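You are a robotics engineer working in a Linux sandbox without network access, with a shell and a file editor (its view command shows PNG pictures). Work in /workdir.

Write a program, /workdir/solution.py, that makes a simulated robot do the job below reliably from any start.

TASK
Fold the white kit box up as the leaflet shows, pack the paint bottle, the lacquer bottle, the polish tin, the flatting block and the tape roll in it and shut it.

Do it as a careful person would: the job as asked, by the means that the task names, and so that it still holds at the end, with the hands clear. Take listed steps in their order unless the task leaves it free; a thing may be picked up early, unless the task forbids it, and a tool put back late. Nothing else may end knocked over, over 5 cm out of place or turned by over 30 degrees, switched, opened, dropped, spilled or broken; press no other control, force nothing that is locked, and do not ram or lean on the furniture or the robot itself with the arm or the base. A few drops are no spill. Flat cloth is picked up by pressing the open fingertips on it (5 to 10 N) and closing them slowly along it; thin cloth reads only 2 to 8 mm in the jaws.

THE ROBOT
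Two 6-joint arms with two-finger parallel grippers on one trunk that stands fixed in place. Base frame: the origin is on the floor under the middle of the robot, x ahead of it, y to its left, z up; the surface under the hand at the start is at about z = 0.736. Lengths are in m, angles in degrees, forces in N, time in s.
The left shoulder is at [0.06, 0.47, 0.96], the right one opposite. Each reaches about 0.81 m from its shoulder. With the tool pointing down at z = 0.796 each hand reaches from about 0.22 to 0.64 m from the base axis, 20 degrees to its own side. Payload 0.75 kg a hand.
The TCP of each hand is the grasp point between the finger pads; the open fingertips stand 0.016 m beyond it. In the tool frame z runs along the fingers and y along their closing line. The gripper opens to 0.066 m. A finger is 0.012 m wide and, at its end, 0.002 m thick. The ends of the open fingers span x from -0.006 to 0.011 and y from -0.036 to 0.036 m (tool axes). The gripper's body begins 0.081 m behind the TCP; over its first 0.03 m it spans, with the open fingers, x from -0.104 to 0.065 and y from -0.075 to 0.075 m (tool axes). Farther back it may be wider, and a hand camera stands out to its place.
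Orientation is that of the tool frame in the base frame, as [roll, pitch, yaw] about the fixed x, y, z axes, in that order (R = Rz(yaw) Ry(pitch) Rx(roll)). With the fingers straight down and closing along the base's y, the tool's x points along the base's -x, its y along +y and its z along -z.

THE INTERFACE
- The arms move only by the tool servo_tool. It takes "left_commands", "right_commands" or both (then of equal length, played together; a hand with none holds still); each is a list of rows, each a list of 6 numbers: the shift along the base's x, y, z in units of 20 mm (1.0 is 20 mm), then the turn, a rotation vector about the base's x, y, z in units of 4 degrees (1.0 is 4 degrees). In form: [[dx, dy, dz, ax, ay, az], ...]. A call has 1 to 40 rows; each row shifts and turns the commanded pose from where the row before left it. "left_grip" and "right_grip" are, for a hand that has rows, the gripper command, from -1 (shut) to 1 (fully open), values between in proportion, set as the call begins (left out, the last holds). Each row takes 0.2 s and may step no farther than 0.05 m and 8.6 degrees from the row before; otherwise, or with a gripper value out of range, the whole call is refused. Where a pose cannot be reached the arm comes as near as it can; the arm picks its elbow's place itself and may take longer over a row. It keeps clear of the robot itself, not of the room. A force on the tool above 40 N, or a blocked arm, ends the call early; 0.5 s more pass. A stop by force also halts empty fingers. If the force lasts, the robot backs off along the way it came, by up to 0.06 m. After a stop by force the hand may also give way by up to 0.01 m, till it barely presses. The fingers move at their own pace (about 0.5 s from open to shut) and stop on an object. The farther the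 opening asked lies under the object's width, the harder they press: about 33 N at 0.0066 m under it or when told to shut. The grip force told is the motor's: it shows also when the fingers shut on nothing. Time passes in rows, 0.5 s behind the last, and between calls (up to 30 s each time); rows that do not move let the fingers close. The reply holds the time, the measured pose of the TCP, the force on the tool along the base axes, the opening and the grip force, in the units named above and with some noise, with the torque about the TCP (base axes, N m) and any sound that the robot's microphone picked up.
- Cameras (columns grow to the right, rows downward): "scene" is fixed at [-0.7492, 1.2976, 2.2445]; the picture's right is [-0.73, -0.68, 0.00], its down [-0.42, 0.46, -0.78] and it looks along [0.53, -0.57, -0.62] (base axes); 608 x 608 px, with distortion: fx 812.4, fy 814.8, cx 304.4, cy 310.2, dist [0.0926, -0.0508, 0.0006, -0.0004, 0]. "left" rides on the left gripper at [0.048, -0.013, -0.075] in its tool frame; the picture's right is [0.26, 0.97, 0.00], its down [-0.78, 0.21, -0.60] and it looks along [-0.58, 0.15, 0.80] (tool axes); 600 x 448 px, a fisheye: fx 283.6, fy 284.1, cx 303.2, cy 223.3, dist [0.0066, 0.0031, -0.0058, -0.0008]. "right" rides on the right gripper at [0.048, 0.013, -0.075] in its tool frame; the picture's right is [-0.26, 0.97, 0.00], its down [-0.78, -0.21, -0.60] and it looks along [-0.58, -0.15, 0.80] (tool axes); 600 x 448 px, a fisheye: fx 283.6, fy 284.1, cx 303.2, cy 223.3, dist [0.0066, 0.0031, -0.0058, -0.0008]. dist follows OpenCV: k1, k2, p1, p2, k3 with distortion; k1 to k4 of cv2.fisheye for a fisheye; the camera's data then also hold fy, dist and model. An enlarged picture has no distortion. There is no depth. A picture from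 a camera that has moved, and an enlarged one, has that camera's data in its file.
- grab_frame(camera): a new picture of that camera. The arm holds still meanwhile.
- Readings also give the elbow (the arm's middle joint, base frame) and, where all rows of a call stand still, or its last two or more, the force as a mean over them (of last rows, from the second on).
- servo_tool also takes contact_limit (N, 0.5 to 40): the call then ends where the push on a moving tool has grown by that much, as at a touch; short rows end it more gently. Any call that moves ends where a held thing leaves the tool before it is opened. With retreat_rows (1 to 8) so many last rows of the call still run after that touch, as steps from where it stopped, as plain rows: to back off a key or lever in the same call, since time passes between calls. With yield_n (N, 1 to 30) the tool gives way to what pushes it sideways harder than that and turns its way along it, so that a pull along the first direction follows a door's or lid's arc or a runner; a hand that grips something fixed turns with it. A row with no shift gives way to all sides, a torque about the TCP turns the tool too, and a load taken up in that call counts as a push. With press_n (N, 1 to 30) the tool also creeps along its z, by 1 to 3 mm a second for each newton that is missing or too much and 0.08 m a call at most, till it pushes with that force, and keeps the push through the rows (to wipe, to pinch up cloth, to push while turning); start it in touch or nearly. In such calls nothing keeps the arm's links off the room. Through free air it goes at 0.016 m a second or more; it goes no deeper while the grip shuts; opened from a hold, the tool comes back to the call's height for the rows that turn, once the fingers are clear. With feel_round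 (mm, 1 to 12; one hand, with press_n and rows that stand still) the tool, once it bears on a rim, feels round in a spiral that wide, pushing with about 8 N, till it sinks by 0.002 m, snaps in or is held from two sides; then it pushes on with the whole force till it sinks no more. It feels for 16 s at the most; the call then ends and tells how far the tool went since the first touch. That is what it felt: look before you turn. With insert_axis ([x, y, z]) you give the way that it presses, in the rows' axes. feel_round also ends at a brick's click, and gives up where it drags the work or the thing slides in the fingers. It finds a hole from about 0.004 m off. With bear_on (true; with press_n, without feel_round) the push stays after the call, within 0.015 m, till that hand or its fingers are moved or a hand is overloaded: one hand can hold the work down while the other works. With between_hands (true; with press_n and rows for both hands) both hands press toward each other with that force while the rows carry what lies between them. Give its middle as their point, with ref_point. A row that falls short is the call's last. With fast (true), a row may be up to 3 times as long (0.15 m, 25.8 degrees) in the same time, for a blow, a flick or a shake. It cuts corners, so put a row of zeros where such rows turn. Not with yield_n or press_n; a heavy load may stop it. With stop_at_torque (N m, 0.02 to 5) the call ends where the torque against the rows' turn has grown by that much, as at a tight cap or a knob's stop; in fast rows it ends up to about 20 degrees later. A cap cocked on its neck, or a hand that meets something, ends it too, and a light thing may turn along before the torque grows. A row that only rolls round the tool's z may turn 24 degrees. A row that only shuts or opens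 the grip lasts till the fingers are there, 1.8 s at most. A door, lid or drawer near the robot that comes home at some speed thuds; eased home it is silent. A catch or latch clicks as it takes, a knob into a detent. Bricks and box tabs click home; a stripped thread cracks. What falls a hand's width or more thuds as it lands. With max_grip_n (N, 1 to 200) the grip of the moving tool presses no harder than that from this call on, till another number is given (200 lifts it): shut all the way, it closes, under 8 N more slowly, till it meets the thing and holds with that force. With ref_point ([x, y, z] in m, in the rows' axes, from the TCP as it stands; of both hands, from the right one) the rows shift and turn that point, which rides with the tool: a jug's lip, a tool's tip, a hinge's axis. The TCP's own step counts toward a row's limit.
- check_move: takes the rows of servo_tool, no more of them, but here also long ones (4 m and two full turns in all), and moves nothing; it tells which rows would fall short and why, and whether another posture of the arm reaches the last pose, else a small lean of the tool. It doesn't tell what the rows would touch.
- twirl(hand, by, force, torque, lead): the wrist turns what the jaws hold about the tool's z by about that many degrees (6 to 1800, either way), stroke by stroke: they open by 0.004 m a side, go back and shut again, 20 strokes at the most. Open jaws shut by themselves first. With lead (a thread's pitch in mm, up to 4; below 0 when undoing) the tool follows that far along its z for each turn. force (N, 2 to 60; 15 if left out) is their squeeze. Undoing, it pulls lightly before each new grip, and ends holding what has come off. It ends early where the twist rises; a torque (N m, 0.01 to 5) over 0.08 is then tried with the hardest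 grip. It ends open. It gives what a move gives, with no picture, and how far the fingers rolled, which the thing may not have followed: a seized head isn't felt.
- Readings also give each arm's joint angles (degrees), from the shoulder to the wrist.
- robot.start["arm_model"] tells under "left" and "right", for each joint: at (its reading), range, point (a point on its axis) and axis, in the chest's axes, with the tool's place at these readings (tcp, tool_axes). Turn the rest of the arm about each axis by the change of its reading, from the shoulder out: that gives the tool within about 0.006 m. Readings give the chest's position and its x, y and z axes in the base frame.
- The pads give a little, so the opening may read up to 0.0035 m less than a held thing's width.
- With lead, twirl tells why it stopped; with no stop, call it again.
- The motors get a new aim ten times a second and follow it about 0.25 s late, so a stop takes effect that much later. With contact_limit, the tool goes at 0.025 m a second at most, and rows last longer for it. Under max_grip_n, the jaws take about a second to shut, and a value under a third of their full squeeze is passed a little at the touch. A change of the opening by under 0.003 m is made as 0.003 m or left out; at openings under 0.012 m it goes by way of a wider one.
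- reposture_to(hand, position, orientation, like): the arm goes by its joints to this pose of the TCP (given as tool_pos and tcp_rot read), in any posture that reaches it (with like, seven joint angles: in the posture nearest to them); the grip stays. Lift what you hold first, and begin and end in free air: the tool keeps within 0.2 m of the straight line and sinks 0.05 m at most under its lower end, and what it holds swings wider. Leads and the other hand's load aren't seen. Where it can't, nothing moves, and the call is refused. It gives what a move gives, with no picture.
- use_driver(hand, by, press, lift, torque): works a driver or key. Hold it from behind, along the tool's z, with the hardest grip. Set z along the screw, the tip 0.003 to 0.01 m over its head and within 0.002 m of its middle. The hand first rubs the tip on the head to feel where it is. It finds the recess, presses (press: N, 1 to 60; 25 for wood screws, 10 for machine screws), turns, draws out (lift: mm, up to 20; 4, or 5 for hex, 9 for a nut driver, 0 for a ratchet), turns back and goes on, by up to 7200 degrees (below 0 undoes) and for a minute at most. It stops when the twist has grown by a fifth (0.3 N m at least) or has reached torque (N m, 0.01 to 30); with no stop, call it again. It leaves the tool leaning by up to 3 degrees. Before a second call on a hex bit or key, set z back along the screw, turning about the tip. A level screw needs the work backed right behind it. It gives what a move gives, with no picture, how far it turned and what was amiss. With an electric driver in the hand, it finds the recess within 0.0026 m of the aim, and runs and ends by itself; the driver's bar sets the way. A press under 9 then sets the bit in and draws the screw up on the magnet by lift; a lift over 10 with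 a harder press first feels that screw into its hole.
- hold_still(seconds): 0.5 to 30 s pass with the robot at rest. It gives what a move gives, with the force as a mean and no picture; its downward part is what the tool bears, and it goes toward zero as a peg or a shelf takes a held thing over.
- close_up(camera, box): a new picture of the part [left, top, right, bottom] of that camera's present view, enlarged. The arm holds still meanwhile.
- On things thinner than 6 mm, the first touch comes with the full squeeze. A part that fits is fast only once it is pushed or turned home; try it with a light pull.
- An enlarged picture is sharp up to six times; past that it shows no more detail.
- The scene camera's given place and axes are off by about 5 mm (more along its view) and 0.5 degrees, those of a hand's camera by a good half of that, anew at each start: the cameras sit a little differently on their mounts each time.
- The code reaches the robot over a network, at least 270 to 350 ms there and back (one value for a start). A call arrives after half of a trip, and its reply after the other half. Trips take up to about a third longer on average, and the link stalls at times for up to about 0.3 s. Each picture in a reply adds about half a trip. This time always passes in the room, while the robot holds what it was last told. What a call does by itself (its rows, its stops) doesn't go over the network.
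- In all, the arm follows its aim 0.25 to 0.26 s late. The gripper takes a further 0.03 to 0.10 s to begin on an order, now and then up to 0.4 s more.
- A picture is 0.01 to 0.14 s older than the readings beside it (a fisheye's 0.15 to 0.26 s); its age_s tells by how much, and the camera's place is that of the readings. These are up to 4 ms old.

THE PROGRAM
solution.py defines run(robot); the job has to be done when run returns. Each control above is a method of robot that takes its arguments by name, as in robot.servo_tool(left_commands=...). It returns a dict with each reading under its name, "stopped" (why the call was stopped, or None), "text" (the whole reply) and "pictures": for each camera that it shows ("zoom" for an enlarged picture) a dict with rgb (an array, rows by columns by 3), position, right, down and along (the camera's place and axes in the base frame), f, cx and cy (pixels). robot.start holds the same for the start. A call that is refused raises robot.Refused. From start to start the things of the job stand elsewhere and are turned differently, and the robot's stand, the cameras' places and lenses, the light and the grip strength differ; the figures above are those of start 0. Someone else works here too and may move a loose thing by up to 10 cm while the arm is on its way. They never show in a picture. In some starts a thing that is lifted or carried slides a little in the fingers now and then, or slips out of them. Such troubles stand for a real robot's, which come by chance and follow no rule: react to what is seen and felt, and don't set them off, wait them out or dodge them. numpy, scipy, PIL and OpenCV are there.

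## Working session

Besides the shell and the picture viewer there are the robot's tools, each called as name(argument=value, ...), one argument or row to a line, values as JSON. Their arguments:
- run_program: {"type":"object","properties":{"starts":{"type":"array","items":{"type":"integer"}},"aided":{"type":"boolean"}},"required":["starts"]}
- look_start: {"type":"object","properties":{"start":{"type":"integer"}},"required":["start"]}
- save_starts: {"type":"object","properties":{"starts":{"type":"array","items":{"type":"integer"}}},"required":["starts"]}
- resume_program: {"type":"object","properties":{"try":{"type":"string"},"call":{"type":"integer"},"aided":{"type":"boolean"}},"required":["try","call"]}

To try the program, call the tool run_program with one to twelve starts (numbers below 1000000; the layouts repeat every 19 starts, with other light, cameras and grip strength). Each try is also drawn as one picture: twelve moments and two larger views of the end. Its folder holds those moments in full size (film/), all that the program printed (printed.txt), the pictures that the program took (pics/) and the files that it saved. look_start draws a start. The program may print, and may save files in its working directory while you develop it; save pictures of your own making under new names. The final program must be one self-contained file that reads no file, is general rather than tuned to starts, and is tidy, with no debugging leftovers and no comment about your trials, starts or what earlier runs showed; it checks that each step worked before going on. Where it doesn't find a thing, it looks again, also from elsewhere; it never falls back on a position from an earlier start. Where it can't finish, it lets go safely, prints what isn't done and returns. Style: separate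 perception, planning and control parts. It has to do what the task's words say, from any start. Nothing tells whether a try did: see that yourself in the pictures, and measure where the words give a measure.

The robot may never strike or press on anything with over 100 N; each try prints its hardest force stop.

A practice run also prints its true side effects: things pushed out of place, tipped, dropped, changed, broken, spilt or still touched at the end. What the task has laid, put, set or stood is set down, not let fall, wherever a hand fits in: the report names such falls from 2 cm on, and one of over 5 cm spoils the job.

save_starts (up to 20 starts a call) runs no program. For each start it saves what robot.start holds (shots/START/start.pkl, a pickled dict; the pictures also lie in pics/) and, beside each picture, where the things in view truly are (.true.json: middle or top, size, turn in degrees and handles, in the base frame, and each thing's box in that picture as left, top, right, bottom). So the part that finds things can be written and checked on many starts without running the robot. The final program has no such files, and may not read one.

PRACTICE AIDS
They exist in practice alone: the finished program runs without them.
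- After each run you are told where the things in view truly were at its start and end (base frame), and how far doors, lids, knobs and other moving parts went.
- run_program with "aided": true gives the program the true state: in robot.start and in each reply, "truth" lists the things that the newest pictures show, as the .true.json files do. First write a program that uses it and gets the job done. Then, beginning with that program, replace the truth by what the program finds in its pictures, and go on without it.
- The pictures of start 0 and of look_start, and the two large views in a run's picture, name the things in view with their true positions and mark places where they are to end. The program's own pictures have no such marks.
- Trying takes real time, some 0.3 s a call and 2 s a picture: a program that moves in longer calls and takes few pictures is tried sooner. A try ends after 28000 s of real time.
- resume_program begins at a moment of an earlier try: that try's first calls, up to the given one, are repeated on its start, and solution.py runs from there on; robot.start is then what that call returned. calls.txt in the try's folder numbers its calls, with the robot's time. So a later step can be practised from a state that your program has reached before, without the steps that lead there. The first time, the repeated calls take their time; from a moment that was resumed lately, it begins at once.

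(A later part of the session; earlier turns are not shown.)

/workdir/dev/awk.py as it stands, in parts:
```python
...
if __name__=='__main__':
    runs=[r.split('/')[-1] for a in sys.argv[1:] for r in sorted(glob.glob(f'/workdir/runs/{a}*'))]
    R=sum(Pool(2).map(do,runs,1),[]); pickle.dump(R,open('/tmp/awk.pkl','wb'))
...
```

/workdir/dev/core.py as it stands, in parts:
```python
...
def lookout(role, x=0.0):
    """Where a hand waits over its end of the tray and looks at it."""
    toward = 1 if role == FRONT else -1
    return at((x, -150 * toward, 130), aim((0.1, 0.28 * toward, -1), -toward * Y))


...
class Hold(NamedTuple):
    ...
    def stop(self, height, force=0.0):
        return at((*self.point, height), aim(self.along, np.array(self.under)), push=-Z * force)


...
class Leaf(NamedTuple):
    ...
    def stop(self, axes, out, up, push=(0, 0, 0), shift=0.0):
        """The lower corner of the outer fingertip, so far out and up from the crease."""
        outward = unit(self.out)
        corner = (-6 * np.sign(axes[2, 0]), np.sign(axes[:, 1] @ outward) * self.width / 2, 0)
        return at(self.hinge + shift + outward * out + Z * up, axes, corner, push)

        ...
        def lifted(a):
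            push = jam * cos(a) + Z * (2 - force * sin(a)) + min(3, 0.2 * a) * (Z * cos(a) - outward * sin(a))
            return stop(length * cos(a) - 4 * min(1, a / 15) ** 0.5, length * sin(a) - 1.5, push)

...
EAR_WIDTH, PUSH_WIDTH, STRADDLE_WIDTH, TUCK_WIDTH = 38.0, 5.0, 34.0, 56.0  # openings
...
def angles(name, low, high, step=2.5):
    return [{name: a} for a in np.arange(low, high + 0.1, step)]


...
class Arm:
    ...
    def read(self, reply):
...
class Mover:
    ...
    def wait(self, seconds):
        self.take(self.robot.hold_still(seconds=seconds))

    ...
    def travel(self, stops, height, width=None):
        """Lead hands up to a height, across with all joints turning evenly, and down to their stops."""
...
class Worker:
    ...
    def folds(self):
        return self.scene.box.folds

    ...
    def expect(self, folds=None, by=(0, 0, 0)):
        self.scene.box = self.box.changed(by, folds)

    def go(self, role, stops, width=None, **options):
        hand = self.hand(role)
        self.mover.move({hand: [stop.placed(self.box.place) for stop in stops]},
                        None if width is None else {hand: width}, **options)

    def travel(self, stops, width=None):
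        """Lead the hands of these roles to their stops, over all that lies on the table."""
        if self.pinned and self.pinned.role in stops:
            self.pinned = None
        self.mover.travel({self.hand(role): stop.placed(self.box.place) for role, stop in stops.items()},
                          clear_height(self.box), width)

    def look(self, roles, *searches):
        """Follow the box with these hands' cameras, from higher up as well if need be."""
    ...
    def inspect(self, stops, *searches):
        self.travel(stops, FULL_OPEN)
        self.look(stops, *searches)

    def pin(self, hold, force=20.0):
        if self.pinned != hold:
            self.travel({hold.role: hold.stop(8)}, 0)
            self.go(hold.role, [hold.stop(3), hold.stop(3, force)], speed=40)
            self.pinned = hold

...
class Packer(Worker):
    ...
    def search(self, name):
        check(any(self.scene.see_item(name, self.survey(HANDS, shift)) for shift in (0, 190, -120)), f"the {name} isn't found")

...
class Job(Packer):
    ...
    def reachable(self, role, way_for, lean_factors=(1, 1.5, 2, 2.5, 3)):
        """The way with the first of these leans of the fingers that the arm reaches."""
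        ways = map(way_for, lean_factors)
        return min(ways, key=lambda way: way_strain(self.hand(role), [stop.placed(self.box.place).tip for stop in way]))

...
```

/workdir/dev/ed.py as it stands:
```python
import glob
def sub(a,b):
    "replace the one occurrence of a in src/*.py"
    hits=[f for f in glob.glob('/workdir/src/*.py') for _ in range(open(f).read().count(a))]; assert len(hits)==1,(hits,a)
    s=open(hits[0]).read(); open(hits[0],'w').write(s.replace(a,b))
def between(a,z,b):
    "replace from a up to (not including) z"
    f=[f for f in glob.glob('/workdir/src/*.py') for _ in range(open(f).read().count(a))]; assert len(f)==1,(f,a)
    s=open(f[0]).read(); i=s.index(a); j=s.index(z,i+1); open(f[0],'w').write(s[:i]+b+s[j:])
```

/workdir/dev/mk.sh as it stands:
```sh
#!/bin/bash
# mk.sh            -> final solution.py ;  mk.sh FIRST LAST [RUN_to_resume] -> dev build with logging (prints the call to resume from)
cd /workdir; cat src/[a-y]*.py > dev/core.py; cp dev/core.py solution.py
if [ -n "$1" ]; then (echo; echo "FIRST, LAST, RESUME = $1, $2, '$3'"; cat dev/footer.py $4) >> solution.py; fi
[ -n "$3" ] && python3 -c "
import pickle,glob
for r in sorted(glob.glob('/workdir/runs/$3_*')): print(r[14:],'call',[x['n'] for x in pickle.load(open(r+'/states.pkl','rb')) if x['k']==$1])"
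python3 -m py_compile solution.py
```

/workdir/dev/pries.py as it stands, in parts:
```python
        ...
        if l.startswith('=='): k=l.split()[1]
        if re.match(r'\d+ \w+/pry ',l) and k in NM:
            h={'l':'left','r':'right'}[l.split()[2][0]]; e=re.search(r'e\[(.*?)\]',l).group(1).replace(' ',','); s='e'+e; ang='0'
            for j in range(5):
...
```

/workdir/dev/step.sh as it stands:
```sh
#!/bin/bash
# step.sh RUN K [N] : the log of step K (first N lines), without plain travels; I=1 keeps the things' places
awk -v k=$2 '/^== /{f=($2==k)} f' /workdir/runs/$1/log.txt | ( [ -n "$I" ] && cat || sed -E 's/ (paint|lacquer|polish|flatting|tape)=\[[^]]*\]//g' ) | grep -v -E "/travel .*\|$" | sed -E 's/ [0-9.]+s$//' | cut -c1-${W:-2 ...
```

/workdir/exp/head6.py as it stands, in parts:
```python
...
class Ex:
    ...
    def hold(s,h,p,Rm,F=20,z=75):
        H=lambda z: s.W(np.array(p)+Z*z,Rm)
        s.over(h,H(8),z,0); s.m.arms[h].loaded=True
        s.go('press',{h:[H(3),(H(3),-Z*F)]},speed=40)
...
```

```bash
cd /workdir && grep -A22 "^== 17" runs/091*/log.txt | sed -n '5,$p' | cut -c1-150; grep "PRINT\|^==" runs/091*/log.txt;  dev/step.sh 091_start46 21 | cut -c1-160
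```

```text
LOOK [4] ok fit [86] [408.9 38.5 -0.2] d[1.9 0.5 -0.2] 0.1s
403 rest/travel l[-59 -291 163] e[1 0 1] F[9 -4 -1] w66 |
404 hover_over/travel r[-162 313 92] e[0 1 -1] F[3 1 6] w66 |
ITEM paint bottle 7 ok [253.8 -270.9 744.7] 14 0.84 d [1.8 1.1] 0
406 drag/grip r[-162 313 91] e[0 1 -1] F[2 1 6] w0 |
407 transfer/drag r[-115 397 19] e[-1 -2 2] F[-11 -1 16] w0 | paint=[305 -355 755 13 0]
408 pack/transfer r[-112 399 94] e[2 0 2] F[-1 -1 -8] w0 |
409 transfer/grip r[-112 399 94] e[2 0 2] F[-1 0 0] w66 |
410 hover_over/travel r[-113 400 137] e[-1 1 2] F[0 -1 -8] w66 |
411 hover_over/travel r[-113 399 79] e[0 1 0] F[2 1 6] w66 |
ITEM paint bottle 14 ok [306.8 -353.5 744.7] 14 0.82 d [1.8 2.5] 0
413 stays_put/travel r[-110 395 34] e[0 0 -3] F[3 1 5] w48 |
ITEM paint bottle 16 ok [307.8 -353.5 744.7] 14 0.75 d [2.8 2.5] 0
415 transfer/settle r[-109 394 38] e[2 -1 2] F[10 3 -4] w48 |
416 transfer/settle r[-111 395 35] e[-1 0 -2] F[-1 0 3] w48 |
417 transfer/carry r[-112 396 3] e[-1 1 -2] F[4 1 5] w48 |
418 carry/grip r[-112 396 3] e[-1 1 -2] F[3 0 4] w23 |
419 transfer/carry r[-58 44 70] e[0 1 -1] F[-11 -18 0] w23 | paint=[348 5 821 89 0]
420 transfer/carry r[-58 43 7] e[0 0 -1] F[2 4 4] w23 | paint=[348 6 758 90 0]
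== 17 pack the paint bottle call 398 t=858
== 18 pack the flatting block call 424 t=930
== 19 pack the tape roll call 441 t=967
PRINT pack the tape roll: stopped in row 9 (left hand): the held thing left the tool; the commanded pose is now the measured one
== 20 check the packing call 472 t=1032
== 21 shut the lid call 492 t=1064
== END t=1135
== 21 shut the lid call 492 t=1064
LOOK [97, 98] ok fit [80] [404. 37.8 -0.5] d[2. -0.2 -0.5] back=20(21)
499 shut/fold_lid_over l[-1 -94 32] e[-1 -2 -2] F[-8 6 4] w60 |
501 shut/fold_lid_over r[-2 114 78] e[-2 0 -5] F[-7 -8 5] w5 | back=70 lid=8
502 shut/fold_lid_over r[-1 96 65] e[-1 2 -5] F[-7 -10 5] w34 | back=89 be-=90
503 shut/fold_lid_over r[5 71 56] e[5 4 -3] F[-9 -15 6] w34 | lid=55 be+=90 box=[403 41 0 0]
504 shut/fold_lid_over l[1 -149 148] e[1 0 2] F[-2 -2 -7] w60 | lid=52 box=[401 46 0 0]
507 shut/tuck_flap_in l[0 -73 114] e[0 2 3] F[11 -12 -1] w56 r[0 75 56] e[0 -1 -3] F[-7 -7 5] w34 | lid=63
508 shut/tuck_flap_in l[1 -64 63] e[1 2 0] F[-9 10 1] w56 r[0 76 55] e[0 -1 -3] F[-5 -6 4] w34 | lid=86 flap=94
LOOK [113] ok fit [96] [403.1 47.2 -0.8] d[2.1 0.2 0.2] back=92(90) lid=85(86)
LOOK [116, 117] ok fit [94] [403.4 47.3 -0.9] d[2.4 0.3 0.1] back=91(90) lid=86(86)
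517 shut l[-1 -46 54] e[-1 -1 0] F[2 -2 6] w0 | lid=90 flap=90
LOOK [122, 123] ok fit [93] [403. 47.3 -0.9] d[2. 0.3 0.1] back=91(90) lid=90(90)
```

```bash
cd /workdir; grep -A28 "^== 19" runs/091*/log.txt | sed -n '6,$p' | cut -c1-170; grep -l "left the tool" runs/0[6-9]*/printed.txt | xargs grep -h "left the tool" | cut -c1-100 | sort | uniq -c
```

```text
ITEM tape roll 48 ok [530.8 355. 744.7] 0 0.88 d [2.8 -0. ] 0
447 stays_put/travel l[121 -318 35] e[-2 -1 -1] F[3 -1 3] w66 |
ITEM tape roll 50 ok [530.8 356. 744.7] 0 0.84 d [2.8 1. ] 0
449 transfer/settle l[123 -317 36] e[0 0 -1] F[-5 2 1] w66 |
450 transfer/carry l[123 -317 2] e[0 0 -2] F[4 -1 4] w66 |
451 carry/grip l[121 -318 0] e[-2 -1 -4] F[-5 2 3] w52 |
# 452 ['stopped in row 9 (left hand): the held thing left the tool; the commanded pose is now the measured one']
452 transfer/carry l[85 -247 28] e[0 0 0] F[5 -2 0] w25 | tape=[504 309 753 -66 0]
PRINT pack the tape roll: stopped in row 9 (left hand): the held thing left the tool; the commanded pose is now the measured one
453 withdraw l[91 -244 98] e[6 3 9] F[-1 2 -7] w0 |
454 rest/travel l[90 -244 134] e[-2 -1 -1] F[-1 1 -7] w0 |
455 rest/travel l[-57 -291 166] e[1 0 4] F[10 -5 0] w0 |
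456 inspect/travel l[0 -106 169] e[0 -1 -1] F[-9 8 -2] w66 |
LOOK [59] ok fit [85] [407.2 38.2 -0.1] d[2.2 0.2 -0.1] 0.1s
458 hover_over/travel l[119 -319 76] e[-4 -1 -3] F[3 -1 4] w66 |
ITEM tape roll 61 ok [506.8 310. 744.7] 0 0.61 d [2.8 1. ] 0
460 hover_over/travel l[117 -321 135] e[-2 -2 0] F[-2 0 -7] w66 |
461 hover_over/travel l[99 -272 79] e[0 0 -1] F[3 -1 4] w66 |
462 stays_put/travel l[100 -271 34] e[1 1 -2] F[3 0 3] w66 |
ITEM tape roll 65 ok [506.8 310. 744.7] 0 0.85 d [2.8 1. ] 0
464 transfer/settle l[99 -272 37] e[0 0 0] F[8 -4 -5] w66 |
465 transfer/carry l[97 -272 3] e[-2 -1 -2] F[3 -1 4] w66 |
466 carry/grip l[96 -273 2] e[-3 -1 -3] F[5 -2 5] w53 |
467 transfer/carry l[-35 -38 71] e[0 -2 -1] F[-10 13 0] w53 | tape=[370 78 822 24 1]
      1 lock the front wall stopped in row 3 (right hand): the held thing left the tool; the commanded pose 
      1 lock the front wall: stopped in row 2 (left hand): the held thing left the tool; the commanded pose 
      3 lock the front wall: stopped in row 2 (right hand): the held thing left the tool; the commanded pose
      1 pack the lacquer bottle: stopped in row 8 (right hand): the held thing left the tool; the commanded 
      1 pack the tape roll: stopped in row 9 (left hand): the held thing left the tool; the commanded pose i
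```

```bash
cd /workdir && sed -n '100,182p' src/c1_fold.py; python3 dev/sum.py 087 | cut -c1-200 | head -30
```

```text
    """The easiest hold with which a hand slides its end of the blank to the spot."""
    y, toward = (-110, 1) if role == FRONT else (170, -1)
    places = [blank.changed((spot - blank.spot) * share).place for share in (0, 0.5, 1)]

    def cost(hold):
        tips = [hold.stop(height).placed(place).tip for place in places for height in (0, 90)]
        return way_strain(hand_for(role, blank), tips) + np.hypot(hold.along[0] - 0.1, hold.along[1] - 0.3 * toward)

    return min((Hold(role, (x, y), (lean_x, lean_y * toward, -1), (0, -toward, 0))
                for x, lean_x, lean_y in grid([0, -50], [-0.1, 0.1, 0.3, 0.5], [0.1, 0.3, 0.5, 0.7, 0.9])), key=cost)


class Leaf(NamedTuple):
    """A panel that lies flat and is raised with the inner face of one open finger."""
    hold: Hold
    lookout: Stop
    hinge: np.ndarray  # the point of the crease in line with where the edge is pried
    out: np.ndarray  # from there to the free edge
    width: float  # the hand's opening
    under: np.ndarray
    leans: tuple  # of the fingers along the crease: to pry, to bend
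    shift: np.ndarray  # from where it is pried to where it is bent
    wanted: tuple  # the least angle that will do, and the one to try for
    bends: tuple  # how far it is bent at first, and at most
    seconds: float = 8.0  # for which it is held bent

    def stop(self, axes, out, up, push=(0, 0, 0), shift=0.0):
        """The lower corner of the outer fingertip, so far out and up from the crease."""
        outward = unit(self.out)
        corner = (-6 * np.sign(axes[2, 0]), np.sign(axes[:, 1] @ outward) * self.width / 2, 0)
        return at(self.hinge + shift + outward * out + Z * up, axes, corner, push)

    def axes(self, lean, drop, twist=0.0):
        """With the outer fingertip lower than the other by drop, and twisted so that its lower corner leads."""
        return (turn(np.cross(Z, self.out), np.degrees(drop / self.width)) @ turn(np.cross(lean, self.out), twist)
                @ aim(lean - Z, self.under))

    def pry(self, force, drop, lean_factor):
        """Stops that jam the finger against the cut edge, take it up by friction and leave it.

        Let down gently after a first small lift, the edge stays just off the table, and the finger then bites under it.
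        """
        length, outward = np.linalg.norm(self.out), unit(self.out)
        stop = partial(self.stop, self.axes(self.leans[0] * lean_factor, drop, 60 * np.linalg.norm(self.leans[0])))
        jam = -force * outward

        def lifted(a):
            push = jam * cos(a) + Z * (2 - force * sin(a)) + min(3, 0.2 * a) * (Z * cos(a) - outward * sin(a))
            return stop(length * cos(a) - 4 * min(1, a / 15) ** 0.5, length * sin(a) - 1.5, push)

        bite = [stop(length + 7, -1.5, -3 * Z), stop(length, -1.5, jam - 5 * Z)]
        let_down = [stop(length, 1.5, jam * share) for share in (1, 0.6, 0.3, 0)] + [stop(length + 7, 1.5)]
        return [stop(length + 10, 6), *bite, lifted(5), *let_down, *bite, *map(lifted, (4, 8, 16, 24, 32, 45)),
                stop(length + 10, length * 0.6)]

    def bend(self, now, angle, lean_factor):
        """Stops that push the raised panel over to this angle; the last four let it spring back."""
        length, outward = np.linalg.norm(self.out), unit(self.out)
        axes, arm = self.axes(self.leans[1] * lean_factor, 4.8), length - 12
        there = [(length + 10, 4, Z * 0)] + ([(arm, 6, Z * 0)] if now < 45 else [])
        there += [(arm * cos(a), arm * sin(a), 3 * (Z * cos(a) - outward * sin(a)))
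                  for a in np.linspace(30, angle, int(angle / 25) + 1)]
        back = [(0, arm, Z * 0), (arm * 0.7, arm, Z * 0), (length * 0.9, arm, Z * 0), (length * 0.9, 75, Z * 0)]
        return [self.stop(axes, *values, shift=self.shift) for values in there + back]


LEAVES = {
    "side+": Leaf(Hold(BACK, (-40, -5), (0.2, -0.6, -1), (0, 1, 0)), lookout(FRONT, 60), np.array([96.5, -65, 0]),
                  51 * X, 60, -Y, (0.2 * Y, 0.6 * Y), 10 * Y, (68, 77), (156, 160), 20),
    "side-": Leaf(Hold(BACK, (35, -5), (0.15, -0.7, -1), (-1, 1, 0)), lookout(FRONT, -60), np.array([-96.5, -20, 0]),
                  -51 * X, 60, -Y, (0.2 * Y, 0.2 * Y), -35 * Y, (68, 77), (148, 152), 20),
    "inner": Leaf(Hold(BACK, (0, 64), (0.1, -0.6, -1), (0, 1, 0)), at((20, -215, 130), aim((0.1, 0.2, -1), -Y)),
                  np.array([0, -133.5, 0]), -61 * Y, 50, -X, (0.02 * X, 0.02 * X), 0 * X, (6, 80), (0, 0)),
    "wing+": Leaf(Hold(FRONT, (-20, 203), (0.15, 0.7, -1), (0, -1, 0)), lid_lookout(40), np.array([92, 255, 0]),
                  42.5 * X, 50, -Y, (-0.2 * Y, -0.2 * Y), 5 * Y, (84, 90), (160, 170)),
    "wing-": Leaf(Hold(FRONT, (45, 203), (0.15, 0.7, -1), (0, -1, 0)), lid_lookout(-40), np.array([-92, 255, 0]),
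                  -42.5 * X, 50, -Y, (-0.2 * Y, -0.2 * Y), 5 * Y, (84, 90), (160, 170)),
    # The flap is creased only in part: its spring against the front wall is what keeps the lid shut.
    "flap": Leaf(Hold(FRONT, (0, 190), (0.15, 0.7, -1), (0, -1, 0)), at((-10, 400, 110), aim((0.05, -0.6, -1), -X)),
                 np.array([10, 300.4, 0]), 41.6 * Y, 50, -X, (0.1 * X, 0.1 * X), 45 * X, (42, 48), (98, 135)),
}
EAR_HOLDS = {"front": Hold(BACK, (0, 68), (0.1, -0.65, -1), (0, 1, 0)),
             "back": Hold(FRONT, (0, -68), (0.05, 0.65, -1), (0, -1, 0))}
087_start33 t= 1256 pries {'11': 2, '12': 2, '13': 2, '3': 2, '4': 2, '9': 2} | s+=82 s-=82 fe+=90 fe-=90 be+=89 be-=88 | w+=98 w-=96 flap=52 back=20 | back=87 lid=93 flap=87 | pinch 1 press 6
  [21] shut the lid: the lid doesn't stay down
  [21] shut the lid: the lid doesn't stay down
087_start34 t= 1083 pries {'11': 2, '12': 2, '13': 2, '3': 2, '4': 2, '9': 2} | s+=82 s-=82 fe+=89 fe-=90 be+=88 be-=87 | w+=96 w-=94 flap=53 back=21 | back=21 lid=-2 flap=53 | pinch 1 press 4
087_start36 t= 1282 pries {'11': 2, '12': 2, '13': 2, '3': 2, '4': 2, '9': 4} | s+=81 s-=81 fe+=89 fe-=91 be+=89 be-=88 | w+=96 w-=96 flap=52 back=21 | back=88 lid=93 flap=87 | pinch 8 press 2
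  [9] lock the front wall: the inner wall isn't in the fingers
087_start37 t= 1186 pries {'11': 2, '12': 2, '13': 2, '3': 2, '4': 2, '9': 2} | s+=81 s-=83 fe+=91 fe-=91 be+=88 be-=88 | w+=98 w-=96 flap=52 back=20 | back=87 lid=93 flap=87 | pinch 3 press 2
  [1] ITEM paint bottle 53 BAD
  [1] ITEM paint bottle 56 BAD
087_start39 t= 1186 pries {'11': 2, '12': 2, '13': 6, '3': 2, '4': 2, '9': 4} | s+=82 s-=83 fe+=89 fe-=90 be+=89 be-=89 | w+=96 w-=96 flap=49 back=21 | back=87 lid=92 flap=88 | pinch 1 press 4
087_start40 t= 1194 pries {'11': 2, '12': 2, '13': 4, '3': 2, '4': 2, '9': 2} | s+=81 s-=82 fe+=91 fe-=89 be+=89 be-=89 | w+=95 w-=96 flap=51 back=20 | back=91 lid=90 flap=90 | pinch 1 press 4
087_start41 t= 1295 pries {'11': 2, '12': 4, '13': 4, '3': 2, '4': 2, '9': 4} | s+=81 s-=82 fe+=90 fe-=90 be+=90 be-=87 | w+=98 w-=98 flap=47 back=19 | back=14 lid=? flap=47 | pinch 1 press 10
  [21] shut the lid: the lid doesn't stay down
  [21] shut the lid: the lid doesn't stay down
  [21] shut the lid: the lid doesn't stay down
  [21] shut the lid: the lid doesn't stay down
  [21] FAILED 21 shut the lid
087_start42 t= 1528 pries {'11': 2, '12': 2, '13': 4, '3': 2, '4': 2, '9': 2} | s+=82 s-=82 fe+=90 fe-=91 be+=90 be-=88 | w+=97 w-=96 flap=52 back=21 | back=52 lid=53 flap=44 | pinch 1 press 4
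  [21] LOOK [511, 512] BAD fit [51 49 49] [412.2 -50.6 0.4] d[-1.8 0.4 -0.6] back=73(52) lid=76(52) 3.3s
  [21] LOOK [511, 512, 514, 515] BAD fit [54 51 50] [412.2 -50.6 0.4] d[-1.8 0.4 -0.6] back=73(52) lid=76(52) 6.4s
  [21] shut the lid: the box isn't seen as expected
  [21] LOOK [518, 519] BAD fit [38 39 39] [412.2 -50.6 0.4] d[-1.8 0.4 -0.6] back=73(52?) lid=76(52?) 3.4s
  [21] LOOK [555, 556] BAD fit [50 45 45] [422.9 -60.4 4.3] d[-2.1 -1.4 0.3] back=79(52) lid=70(52) 3.3s
  [21] LOOK [555, 556, 558, 559] BAD fit [46 48 18] [422.9 -60.4 4.3] d[-2.1 -1.4 0.3] back=79(52) lid=70(52) 6.2s
  [21] shut the lid: the box isn't seen as expected
  [21] LOOK [562, 563] BAD fit [48 51 49] [422.9 -60.4 4.3] d[-2.1 -1.4 0.3] back=79(52?) lid=70(52?) 3.3s
  [21] LOOK [597, 598] BAD fit [33 40 45] [427.4 -67.3 4.7] d[-1.6 -2.3 0.7] back=91(52) lid=76(53) 3.5s
  [21] LOOK [597, 598, 600, 601] BAD fit [45 46 46] [427.4 -67.3 4.7] d[-1.6 -2.3 0.7] back=91(52) lid=76(53) 6.6s
  [21] shut the lid: the box isn't seen as expected
  [21] LOOK [604, 605] BAD fit [49 48 47] [427.4 -67.3 4.7] d[-1.6 -2.3 0.7] back=91(52?) lid=76(53?) 3.5s
```

```bash
cd /workdir && cat > dev/prylog.py <<'EOF'
"""prylog.py RUNS STEP: compact course of each pry"""
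import sys,re,glob
k=sys.argv[-1]
for r in sorted(sum((glob.glob(f'/workdir/runs/{a}*') for a in sys.argv[1:-1]),[])):
    t=open(r+'/log.txt').read()
    if f'== {k} ' not in t: continue
    t=t.split(f'== {k} ')[1].split('\n== ')[0]; out=''; a='0'; n=0
    for l in t.split('\n'):
        m=re.search(r'\|.*?\b(?:flap|rim|w[+-]|s[+-])=(-?\d+)',l) if k!='9' else re.search(r'\|.*?\brim=(-?\d+)',l)
        if k=='13': m=re.search(r'\|.*?\bflap=(-?\d+)',l)
        if m: a=m[1]
        if re.match(r'\d+ \w+/pry ',l):
            n+=1
            if n in(3,4,10,11): out+=' %s'%re.search(r'\[-?\d+ (.*?)\]' if k in('9','13') else r'\[(.*?)\]',l)[1].replace(' ',',')
            if n==4 or n>11: out+=' <%s>'%a
        elif 'LOOK' in l and n: out+=' ||\n           '; n=0
    print(r[-11:],out.rstrip())
EOF
python3 dev/prylog.py 087 13; python3 dev/prylog.py 087 9
```

```text
087_start33  314,7 315,5 <4> 315,2 314,5 <9> <17> <26> <35> <52> <23> ||
087_start34  316,5 316,4 <5> 316,2 315,5 <9> <14> <22> <30> <50> <22> ||
087_start36  316,4 316,3 <4> 316,1 316,3 <7> <14> <21> <32> <54> <24> ||
087_start37  316,4 316,4 <3> 316,2 315,4 <7> <16> <26> <35> <52> <23> ||
087_start39  315,4 316,2 <1> 316,2 315,6 <7> <0> <0> <0> <0> <0> ||
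            316,4 317,3 <1> 316,2 316,4 <6> <14> <0> <0> <0> <0> ||
            315,2 315,1 <3> 316,0 315,2 <7> <11> <18> <26> <14> <14> ||
087_start40  316,4 317,2 <0> 317,2 316,4 <4> <12> <19> <4> <4> <4> ||
            315,4 316,3 <5> 316,2 315,3 <9> <18> <24> <36> <58> <27> ||
087_start41  315,4 316,2 <0> 316,2 315,5 <6> <13> <0> <0> <0> <0> ||
            315,6 316,5 <4> 316,2 315,5 <4> <12> <19> <30> <58> <26> ||
087_start42  315,3 316,3 <1> 316,2 315,4 <6> <0> <0> <0> <0> <0> ||
            315,4 315,4 <4> 316,2 315,4 <7> <14> <23> <35> <56> <26> ||
087_start43  315,4 316,3 <3> 317,1 315,5 <10> <16> <24> <35> <54> <25> ||
087_start44  317,3 317,2 <0> 317,2 316,3 <4> <11> <0> <0> <0> <0> ||
            316,3 316,3 <0> 316,2 316,3 <4> <10> <16> <26> <56> <26> ||
087_start46  316,4 316,3 <3> 316,2 315,4 <7> <14> <24> <37> <56> <25> ||
087_start49  314,5 315,4 <4> 315,2 314,5 <8> <14> <0> <0> <0> <0> ||
            315,7 316,6 <5> 316,2 314,5 <7> <13> <24> <37> <51> <23> ||
087_start33  -167,8 -167,4 <0> -168,1 -167,8 <3> <7> <10> <13> <28> <9> ||
087_start34  -167,7 -166,6 <0> -167,1 -166,6 <2> <6> <9> <13> <30> <11> ||
087_start36  -166,7 -167,4 <0> -169,1 -165,5 <2> <6> <9> <13> <25> <8> ||
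            -164,10 -165,7 <11> -165,2 -162,9 <16> <20> <20> <20> <23> <8> ||
087_start37  -168,7 -168,4 <0> -169,1 -168,5 <2> <6> <11> <15> <36> <14> ||
087_start39  -166,5 -167,4 <0> -168,2 -166,9 <2> <6> <8> <12> <23> <6> ||
            -165,7 -165,4 <8> -166,2 -165,6 <13> <17> <20> <23> <34> <13> ||
087_start40  -167,6 -168,5 <0> -171,2 -166,5 <2> <6> <10> <13> <28> <9> ||
087_start41  -167,7 -167,5 <0> -167,2 -166,7 <2> <6> <10> <13> <25> <8> ||
            -165,8 -166,7 <11> -165,2 -164,6 <16> <21> <21> <23> <27> <10> ||
087_start42  -167,6 -167,4 <0> -167,2 -167,5 <2> <6> <10> <14> <31> <11> ||
087_start43  -167,7 -167,4 <0> -170,2 -166,6 <2> <6> <10> <14> <30> <10> ||
087_start44  -167,6 -167,4 <0> -167,2 -167,5 <2> <5> <8> <12> <24> <7> ||
            -165,8 -165,6 <11> -165,2 -164,6 <14> <18> <18> <22> <25> <9> ||
            -166,5 -167,3 <7> -167,0 -166,2 <10> <16> <23> <28> <41> <17> ||
087_start46  -167,7 -168,5 <0> -169,2 -167,8 <3> <8> <11> <14> <30> <10> ||
087_start49  -166,9 -167,5 <0> -167,2 -165,7 <3> <6> <10> <12> <27> <9> ||
            -164,8 -165,7 <13> -168,2 -163,7 <17> <23> <25> <25> <27> <10> ||
```

```bash
cd /workdir && PYTHONPATH=dev python3 - <<'EOF'
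from ed import sub, between
sub('''    seconds: float = 8.0  # for which it is held bent
''','''    seconds: float = 8.0  # for which it is held bent
    pried_to: float = 45.0
''')
sub('''        return [stop(length + 10, 6), *bite, lifted(5), *let_down, *bite, *map(lifted, (4, 8, 16, 24, 32, 45)),
                stop(length + 10, length * 0.6)]''','''        return [stop(length + 10, 6), *bite, lifted(np.degrees(6 / length)), *let_down, *bite,
                *map(lifted, (4, 8, 16, 24, 32, self.pried_to)), stop(length + 10, length * 0.6)]''')
sub("0 * X, (6, 80), (0, 0)),","0 * X, (), (), pried_to=54),")
EOF
grep -n "wanted\|bends" src/*.py | cut -c1-160; python3 dev/lk.py 087_start34 149,170,159,180; grep "LOOK" runs/087_start34/log.txt | grep "fe-\|be-"
```

```text
src/c1_fold.py:122:    wanted: tuple  # the least angle that will do, and the one to try for
src/c1_fold.py:123:    bends: tuple  # how far it is bent at first, and at most
src/e_job.py:259:        role, search = 1 - leaf.hold.role, angles(crease, 0, leaf.wanted[1] + 30)
src/e_job.py:283:        role, (least, best), (angle, most) = 1 - leaf.hold.role, leaf.wanted, leaf.bends
LOOK [149] ok fit [76] [414. -52.6 -0.2] d[1. -0.6 -0.2] fe-=90(-7) 0.2s
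LOOK [153] ok fit [83] [414.3 -53. -0.2] d[0.3 -1. -0.2] fe-=89(-7?) 0.2s
LOOK [159] ok fit [95] [413.8 -52.3 -0.1] d[0.8 -1.3 -0.1] fe-=87(90?) 0.2s
LOOK [170] ok fit [87] [414. -52. -0.] d[1. -1. -0.] be-=115(-7) 0.2s
LOOK [173] ok fit [88] [414.6 -51.5 -0. ] d[1.6 -0.5 -0. ] be-=116(-7?) 0.2s
LOOK [179] ok fit [93] [414.9 -51.7 0.1] d[1.9 -0.7 0.1] be-=92(87) 0.2s
```

View /tmp/m.png

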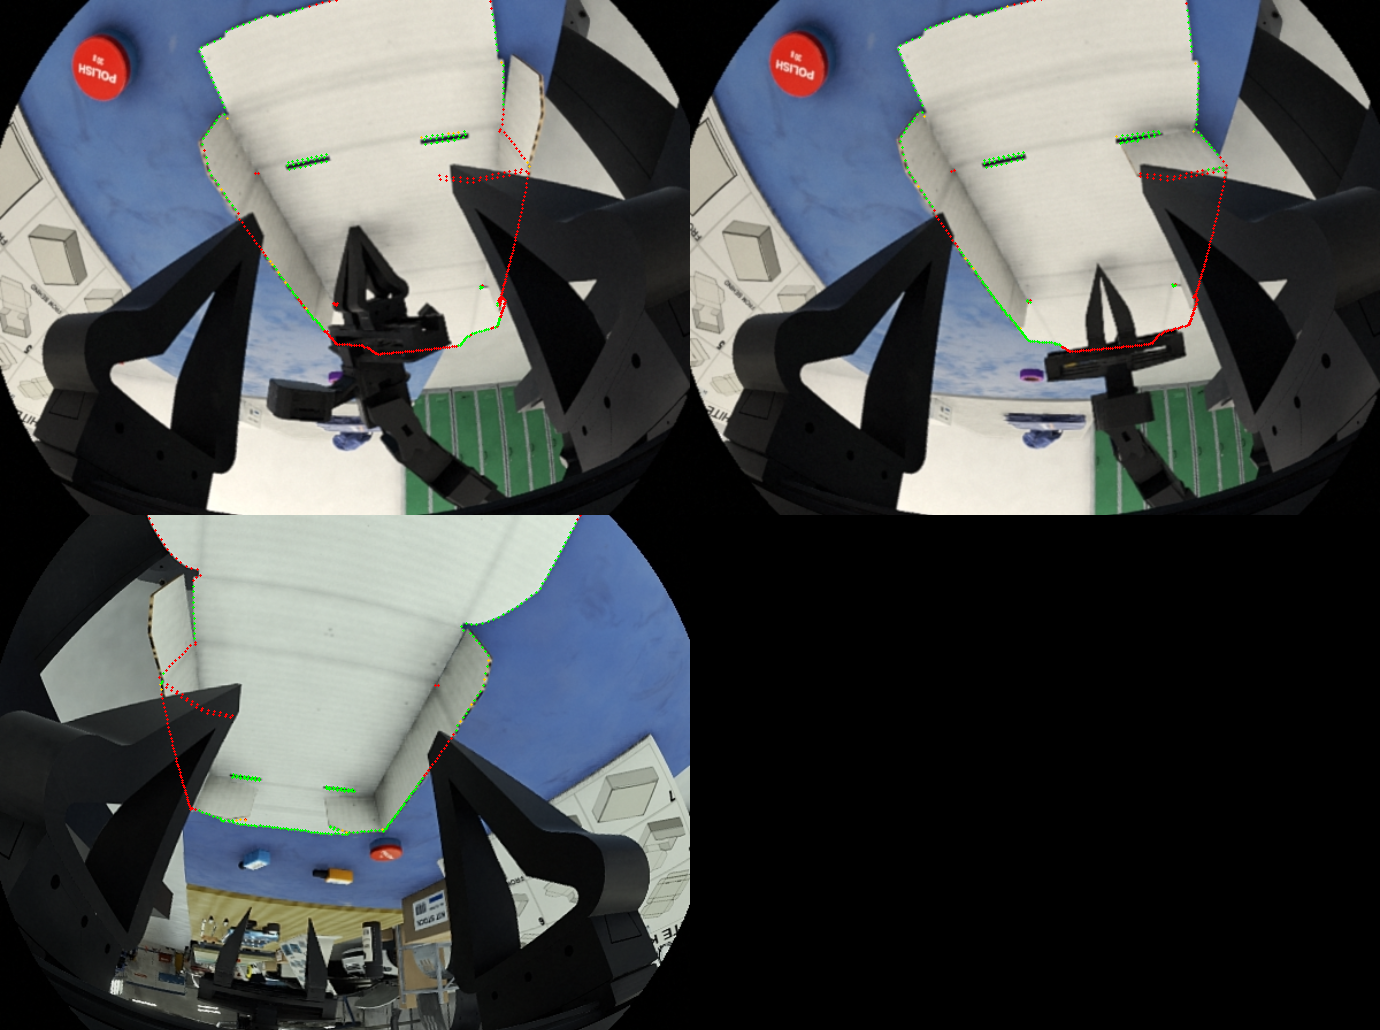

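```bash
cd /workdir && PYTHONPATH=dev python3 - <<'EOF'
from ed import sub, between
sub("0 * X, (), (), pried_to=54),","0 * X, (70, 80), pried_to=54),")
sub("    bends: tuple  # how far","    bends: tuple = ()  # how far")
between('''        role, search = 1 - hold.role, angles(name, 0, 115, 5)''','''            if self.folds[name] > 72:''','''        role, search = 1 - hold.role, angles(name, -12.5, 110)
        watch = {role: lookout(role, -40 if name.endswith("-") else 0)}
        self.inspect(watch, search)
        if self.pinned != hold:
            self.pin(hold)
            self.look([role], search)
        for _ in range(2):
            way = self.reachable(role, partial(ear_way, name), (1, 0.8, 0.6, 0.4))
            self.travel({role: way[0]}, EAR_WIDTH)
            self.go(role, way[1:-5], speed=60)
            self.mover.wait(12)
            self.go(role, way[-5:])
            self.expect({name: 88})
            self.inspect(watch, search)
''')
EOF
dev/mk.sh 0 99 >/dev/null; time python3 dev/dry.py 6,8 0 99 2>&1 | cut -c1-200 | tail -40
```

```text
  !! fold_ear:1729 {'l mount/r mount': 15}
TROUBLE the inner wall doesn't fold down
  !! fold_leaf:1699/pry:1679/pin:1479 {'r cam/back ear-': 7}
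  !! fold_leaf:1699/pry:1679/pin:1478/travel:1458/travel:1401 {'r cam/back ear-': 7}
  !! raise_back_wall:1819/pin:1479 {'r cam/inner': 7}
  !! raise_back_wall:1828/inspect:1473/travel:1458/travel:1401 {'r cam/inner': 7}
  !! pack:1609/transfer:1568/carry:1588 {'l -xmax': -666, 'l cam/wing+': 4}
  !! pack:1609/transfer:1568/carry:1588 {'l -xmax': -637}
  !! shut:1859/fold_lid_over:1840 {'l rail/lid': 3}
  !! shut:1861/tuck_flap_in:1849 {'r rail/flap': 0, 'r cam/lid': 4, 'r cam/flap': 0, 'r rail/lid': 1, 'r mount/lid': 5, 'r mount/flap': 6}
START 8
  !! fold_leaf:1699/pry:1687 {'l rail/r rail': 17}
  !! fold_leaf:1699/pry:1687 {'l rail/r rail': 14}
  !! fold_leaf:1699/pry:1687 {'l rail/r rail': 17}
  !! fold_leaf:1699/pry:1687 {'l rail/r rail': 17}
  !! fold_leaf:1699/pry:1687 {'l rail/r rail': 17}
  !! fold_leaf:1699/pry:1687 {'l rail/r rail': 17}
  !! fold_leaf:1699/pry:1687 {'l rail/r rail': 17}
  !! fold_leaf:1699/pry:1687 {'l rail/r rail': 15}
  !! fold_leaf:1699/pry:1687 {'l rail/r rail': 14}
  !! fold_leaf:1699/pry:1687 {'l rail/r rail': 12}
  !! fold_leaf:1699/pry:1687 {'l rail/r rail': 14}
  !! fold_leaf:1699/pry:1687 {'l rail/r rail': 17}
  !! fold_leaf:1699/pry:1687 {'l f+/r rail': 14}
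  !! fold_ear:1727 {'l mount/r mount': 14}
  !! fold_ear:1729 {'l mount/r mount': 15}
TROUBLE the inner wall doesn't fold down
  !! fold_leaf:1699/pry:1679/pin:1479 {'l cam/back ear-': 7}
  !! fold_leaf:1699/pry:1679/pin:1478/travel:1458/travel:1401 {'l cam/back ear-': 7}
  !! raise_back_wall:1819/pin:1479 {'l cam/inner': 7}
  !! raise_back_wall:1828/inspect:1473/travel:1458/travel:1401 {'l cam/inner': 7}
  !! pack:1609/transfer:1568/carry:1588 {'r -xmax': -645}
  !! pack:1609/transfer:1566/approach:1548/hover_over:1542/travel:1407 {'r -xmax': -632}
  !! pack:1609/transfer:1568/carry:1588 {'r -xmax': -644}
  !! pack:1609/transfer:1566/approach:1548/hover_over:1542/travel:1407 {'l -xmax': -651}
  !! pack:1609/transfer:1566/approach:1553/stays_put:1559/travel:1407 {'l -xmax': -651}
  !! pack:1609/transfer:1568/carry:1584 {'l -xmax': -651}
  !! pack:1609/transfer:1568/carry:1588 {'l -xmax': -651}
  !! shut:1859/fold_lid_over:1840 {'r rail/lid': 3}
  !! shut:1861/tuck_flap_in:1849 {'l rail/flap': 0, 'l cam/lid': 4, 'l cam/flap': 0, 'l rail/lid': 1, 'l mount/lid': 5, 'l mount/flap': 6}
real	0m22.153s
user	0m22.251s
sys	0m0.053s
```

```bash
cd /workdir && dev/mk.sh 0 99 >/dev/null; cp -r src old/src_092
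```

```text
(no output)
```

run_program(
  starts=[50,51,52,53,54,55,56,57,58,59,60,61],
  aided=true,
)

```text
start 50: the program ran to its end; ended at 1170 s after 529 calls; force stops 0; side effects: none; picture: runs/092_start50/film.png
truly, at the start (base frame, m): white kit box middle [0.418, -0.044, 0.737], turned -10.0 degrees; paint bottle middle [0.29, -0.341, 0.747], turned 27.0 degrees; white kit box inside top [0.419, -0.043, 0.739], turned -10.0 degrees; lacquer bottle middle [0.363, -0.437, 0.747], turned 12.0 degrees; polish tin middle [0.503, -0.291, 0.746], turned -26.0 degrees; flatting block middle [0.389, 0.406, 0.746], turned 123.0 degrees; tape roll middle [0.569, 0.44, 0.745], turned 59.0 degrees; white kit box left back ear middle [0.318, 0.087, 0.737], turned to 0.0 degrees (shut 90.0, open 0.0); white kit box wall top middle [0.393, -0.183, 0.737], turned to -0.0 degrees (shut 90.0, open 0.0); white kit box front wall middle [0.398, -0.155, 0.737], turned to -0.0 degrees (shut 90.0, open 0.0); white kit box inner wall middle [0.388, -0.211, 0.737], turned to -0.0 degrees (shut 90.0, open 0.0); white kit box left lid wing middle [0.348, 0.195, 0.737], turned to 0.0 degrees (shut 90.0, open 0.0); white kit box left front ear middle [0.278, -0.133, 0.737], turned to -0.0 degrees (shut 90.0, open 0.0); white kit box back wall middle [0.438, 0.066, 0.737], turned to -0.0 degrees (shut 90.0, open 0.0); white kit box lid middle [0.458, 0.171, 0.737], turned to 0.0 degrees (shut 90.0, open 0.0); white kit box right front ear middle [0.518, -0.177, 0.737], turned to -0.0 degrees (shut 90.0, open 0.0)
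truly, at the end (base frame, m): white kit box middle [0.408, -0.05, 0.737], turned 0.0 degrees; white kit box wall top middle [0.409, -0.134, 0.789], turned to 78.4 degrees (shut 90.0, open 0.0); white kit box front wall middle [0.409, -0.137, 0.763], turned to 89.6 degrees (shut 90.0, open 0.0); white kit box inner wall middle [0.409, -0.13, 0.764], turned to 100.6 degrees (shut 90.0, open 0.0); white kit box lid flap middle [0.409, -0.126, 0.767], turned to 87.3 degrees (shut 90.0, open 0.0); white kit box lid middle [0.408, -0.043, 0.788], turned to 92.4 degrees (shut 90.0, open 0.0); white kit box left side middle [0.311, -0.051, 0.763], turned to 89.3 degrees (shut 90.0, open 0.0); white kit box back wall middle [0.408, 0.037, 0.763], turned to 87.6 degrees (shut 90.0, open 0.0); white kit box right side middle [0.505, -0.05, 0.763], turned to 89.3 degrees (shut 90.0, open 0.0)
truly, parts that move: white kit box left back ear turns from 90 (shut) to 0 (open) degrees: 0 at the start, -9.2 to 147 on the way, 89.6 at the end; white kit box wall top turns from 90 (shut) to 0 (open) degrees: -0 at the start, -0 to 81.8 on the way, 78.4 at the end; white kit box front wall turns from 90 (shut) to 0 (open) degrees: -0 at the start, -0 to 92.3 on the way, 89.6 at the end; white kit box inner wall turns from 90 (shut) to 0 (open) degrees: -0 at the start, -0 to 115.2 on the way, 100.6 at the end; white kit box left lid wing turns from 90 (shut) to 0 (open) degrees: 0 at the start, 0 to 162.3 on the way, 96.4 at the end; white kit box left front ear turns from 90 (shut) to 0 (open) degrees: -0 at the start, -21.9 to 150.9 on the way, 89.6 at the end; white kit box back wall turns from 90 (shut) to 0 (open) degrees: -0 at the start, -0.2 to 90.5 on the way, 87.6 at the end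; white kit box lid turns from 90 (shut) to 0 (open) degrees: 0 at the start, -2.1 to 92.4 on the way, 92.4 at the end

start 51: the program ran to its end; ended at 1224 s after 558 calls; force stops 0; side effects: none; picture: runs/092_start51/film.png
truly, at the start (base frame, m): white kit box middle [0.424, -0.05, 0.75], turned -22.0 degrees; paint bottle middle [0.351, -0.291, 0.759], turned 68.0 degrees; white kit box inside top [0.425, -0.048, 0.751], turned -22.0 degrees; lacquer bottle middle [0.287, -0.436, 0.759], turned -127.0 degrees; polish tin middle [0.369, -0.424, 0.758], turned 167.0 degrees; flatting block middle [0.471, 0.481, 0.758], turned 176.0 degrees; tape roll middle [0.548, 0.385, 0.757], turned -167.0 degrees; white kit box left back ear middle [0.352, 0.099, 0.75], turned to 0.0 degrees (shut 90.0, open 0.0); white kit box inner wall middle [0.362, -0.207, 0.75], turned to -0.0 degrees (shut 90.0, open 0.0); white kit box wall top middle [0.372, -0.181, 0.75], turned to -0.0 degrees (shut 90.0, open 0.0); white kit box left lid wing middle [0.402, 0.198, 0.75], turned to 0.0 degrees (shut 90.0, open 0.0); white kit box left side middle [0.31, -0.005, 0.75], turned to 0.0 degrees (shut 90.0, open 0.0); white kit box front wall middle [0.383, -0.154, 0.75], turned to -0.0 degrees (shut 90.0, open 0.0); white kit box right front ear middle [0.496, -0.199, 0.75], turned to -0.0 degrees (shut 90.0, open 0.0); white kit box back wall middle [0.465, 0.055, 0.75], turned to -0.0 degrees (shut 90.0, open 0.0); white kit box lid middle [0.504, 0.154, 0.75], turned to 0.0 degrees (shut 90.0, open 0.0)
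truly, at the end (base frame, m): white kit box wall top middle [0.414, -0.128, 0.802], turned to 81.2 degrees (shut 90.0, open 0.0); white kit box front wall middle [0.414, -0.131, 0.776], turned to 89.5 degrees (shut 90.0, open 0.0); white kit box inner wall middle [0.414, -0.124, 0.777], turned to 97.9 degrees (shut 90.0, open 0.0); white kit box lid flap middle [0.414, -0.12, 0.78], turned to 87.3 degrees (shut 90.0, open 0.0); white kit box lid middle [0.412, -0.037, 0.801], turned to 92.4 degrees (shut 90.0, open 0.0); white kit box left lid wing middle [0.322, -0.043, 0.781], turned to 95.0 degrees (shut 90.0, open 0.0); white kit box left side middle [0.315, -0.047, 0.776], turned to 89.2 degrees (shut 90.0, open 0.0); white kit box back wall middle [0.41, 0.043, 0.776], turned to 87.5 degrees (shut 90.0, open 0.0); white kit box right side middle [0.509, -0.042, 0.776], turned to 89.2 degrees (shut 90.0, open 0.0)
truly, parts that move: white kit box left back ear turns from 90 (shut) to 0 (open) degrees: 0 at the start, -0.4 to 147.1 on the way, 89.5 at the end; white kit box inner wall turns from 90 (shut) to 0 (open) degrees: -0 at the start, -0 to 119.9 on the way, 97.9 at the end; white kit box wall top turns from 90 (shut) to 0 (open) degrees: -0 at the start, -0 to 84.7 on the way, 81.2 at the end; white kit box left lid wing turns from 90 (shut) to 0 (open) degrees: 0 at the start, -0.1 to 160.3 on the way, 95 at the end; white kit box left side turns from 90 (shut) to 0 (open) degrees: 0 at the start, 0 to 141.2 on the way, 89.2 at the end; white kit box front wall turns from 90 (shut) to 0 (open) degrees: -0 at the start, -0 to 92.4 on the way, 89.5 at the end; white kit box right front ear turns from 90 (shut) to 0 (open) degrees: -0 at the start, -17.2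 to 148.7 on the way, 89.6 at the end; white kit box back wall turns from 90 (shut) to 0 (open) degrees: -0 at the start, -0 to 90.5 on the way, 87.5 at the end
lay the blank out: the blank doesn't slide

start 52: the program ran to its end; ended at 1210 s after 534 calls; force stops 0; side effects: none; picture: runs/092_start52/film.png
truly, at the start (base frame, m): white kit box middle [0.466, -0.007, 0.743], turned 3.0 degrees; paint bottle middle [0.321, -0.262, 0.752], turned 102.0 degrees; white kit box inside top [0.466, -0.005, 0.744], turned 3.0 degrees; lacquer bottle middle [0.519, -0.316, 0.752], turned 152.0 degrees; polish tin middle [0.425, -0.308, 0.751], turned -71.0 degrees; flatting block middle [0.542, 0.494, 0.751], turned -17.0 degrees; tape roll middle [0.327, 0.301, 0.75], turned -45.0 degrees; white kit box left front ear middle [0.35, -0.125, 0.743], turned to -0.0 degrees (shut 90.0, open 0.0); white kit box left back ear middle [0.339, 0.099, 0.743], turned to 0.0 degrees (shut 90.0, open 0.0); white kit box inner wall middle [0.475, -0.176, 0.743], turned to -0.0 degrees (shut 90.0, open 0.0); white kit box wall top middle [0.473, -0.148, 0.743], turned to -0.0 degrees (shut 90.0, open 0.0); white kit box front wall middle [0.472, -0.119, 0.743], turned to -0.0 degrees (shut 90.0, open 0.0); white kit box left side middle [0.344, -0.013, 0.743], turned to 0.0 degrees (shut 90.0, open 0.0); white kit box left lid wing middle [0.344, 0.21, 0.743], turned to 0.0 degrees (shut 90.0, open 0.0); white kit box back wall middle [0.461, 0.105, 0.743], turned to -0.0 degrees (shut 90.0, open 0.0); white kit box lid middle [0.455, 0.212, 0.743], turned to 0.0 degrees (shut 90.0, open 0.0)
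truly, at the end (base frame, m): white kit box wall top middle [0.417, -0.142, 0.794], turned to 79.0 degrees (shut 90.0, open 0.0); white kit box front wall middle [0.417, -0.145, 0.768], turned to 89.5 degrees (shut 90.0, open 0.0); white kit box inner wall middle [0.417, -0.138, 0.77], turned to 100.0 degrees (shut 90.0, open 0.0); white kit box lid flap middle [0.417, -0.134, 0.772], turned to 87.1 degrees (shut 90.0, open 0.0); white kit box left side middle [0.32, -0.059, 0.768], turned to 89.3 degrees (shut 90.0, open 0.0); white kit box lid middle [0.416, -0.052, 0.793], turned to 92.6 degrees (shut 90.0, open 0.0); white kit box back wall middle [0.416, 0.029, 0.768], turned to 87.6 degrees (shut 90.0, open 0.0); white kit box right side middle [0.513, -0.058, 0.768], turned to 89.3 degrees (shut 90.0, open 0.0)
truly, parts that move: white kit box left front ear turns from 90 (shut) to 0 (open) degrees: -0 at the start, -20.2 to 150.3 on the way, 89.6 at the end; white kit box left back ear turns from 90 (shut) to 0 (open) degrees: 0 at the start, -8.1 to 149 on the way, 89.6 at the end; white kit box inner wall turns from 90 (shut) to 0 (open) degrees: -0 at the start, -0 to 120.9 on the way, 100 at the end; white kit box wall top turns from 90 (shut) to 0 (open) degrees: -0 at the start, -0 to 82.4 on the way, 79 at the end; white kit box front wall turns from 90 (shut) to 0 (open) degrees: -0 at the start, -0 to 92 on the way, 89.5 at the end; white kit box left side turns from 90 (shut) to 0 (open) degrees: 0 at the start, 0 to 143.3 on the way, 89.3 at the end; white kit box left lid wing turns from 90 (shut) to 0 (open) degrees: 0 at the start, 0 to 160 on the way, 95 at the end; white kit box back wall turns from 90 (shut) to 0 (open) degrees: -0 at the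 start, -0.2 to 90.5 on the way, 87.6 at the end

start 53: the program ran to its end; ended at 1139 s after 502 calls; force stops 0; side effects: none; picture: runs/092_start53/film.png
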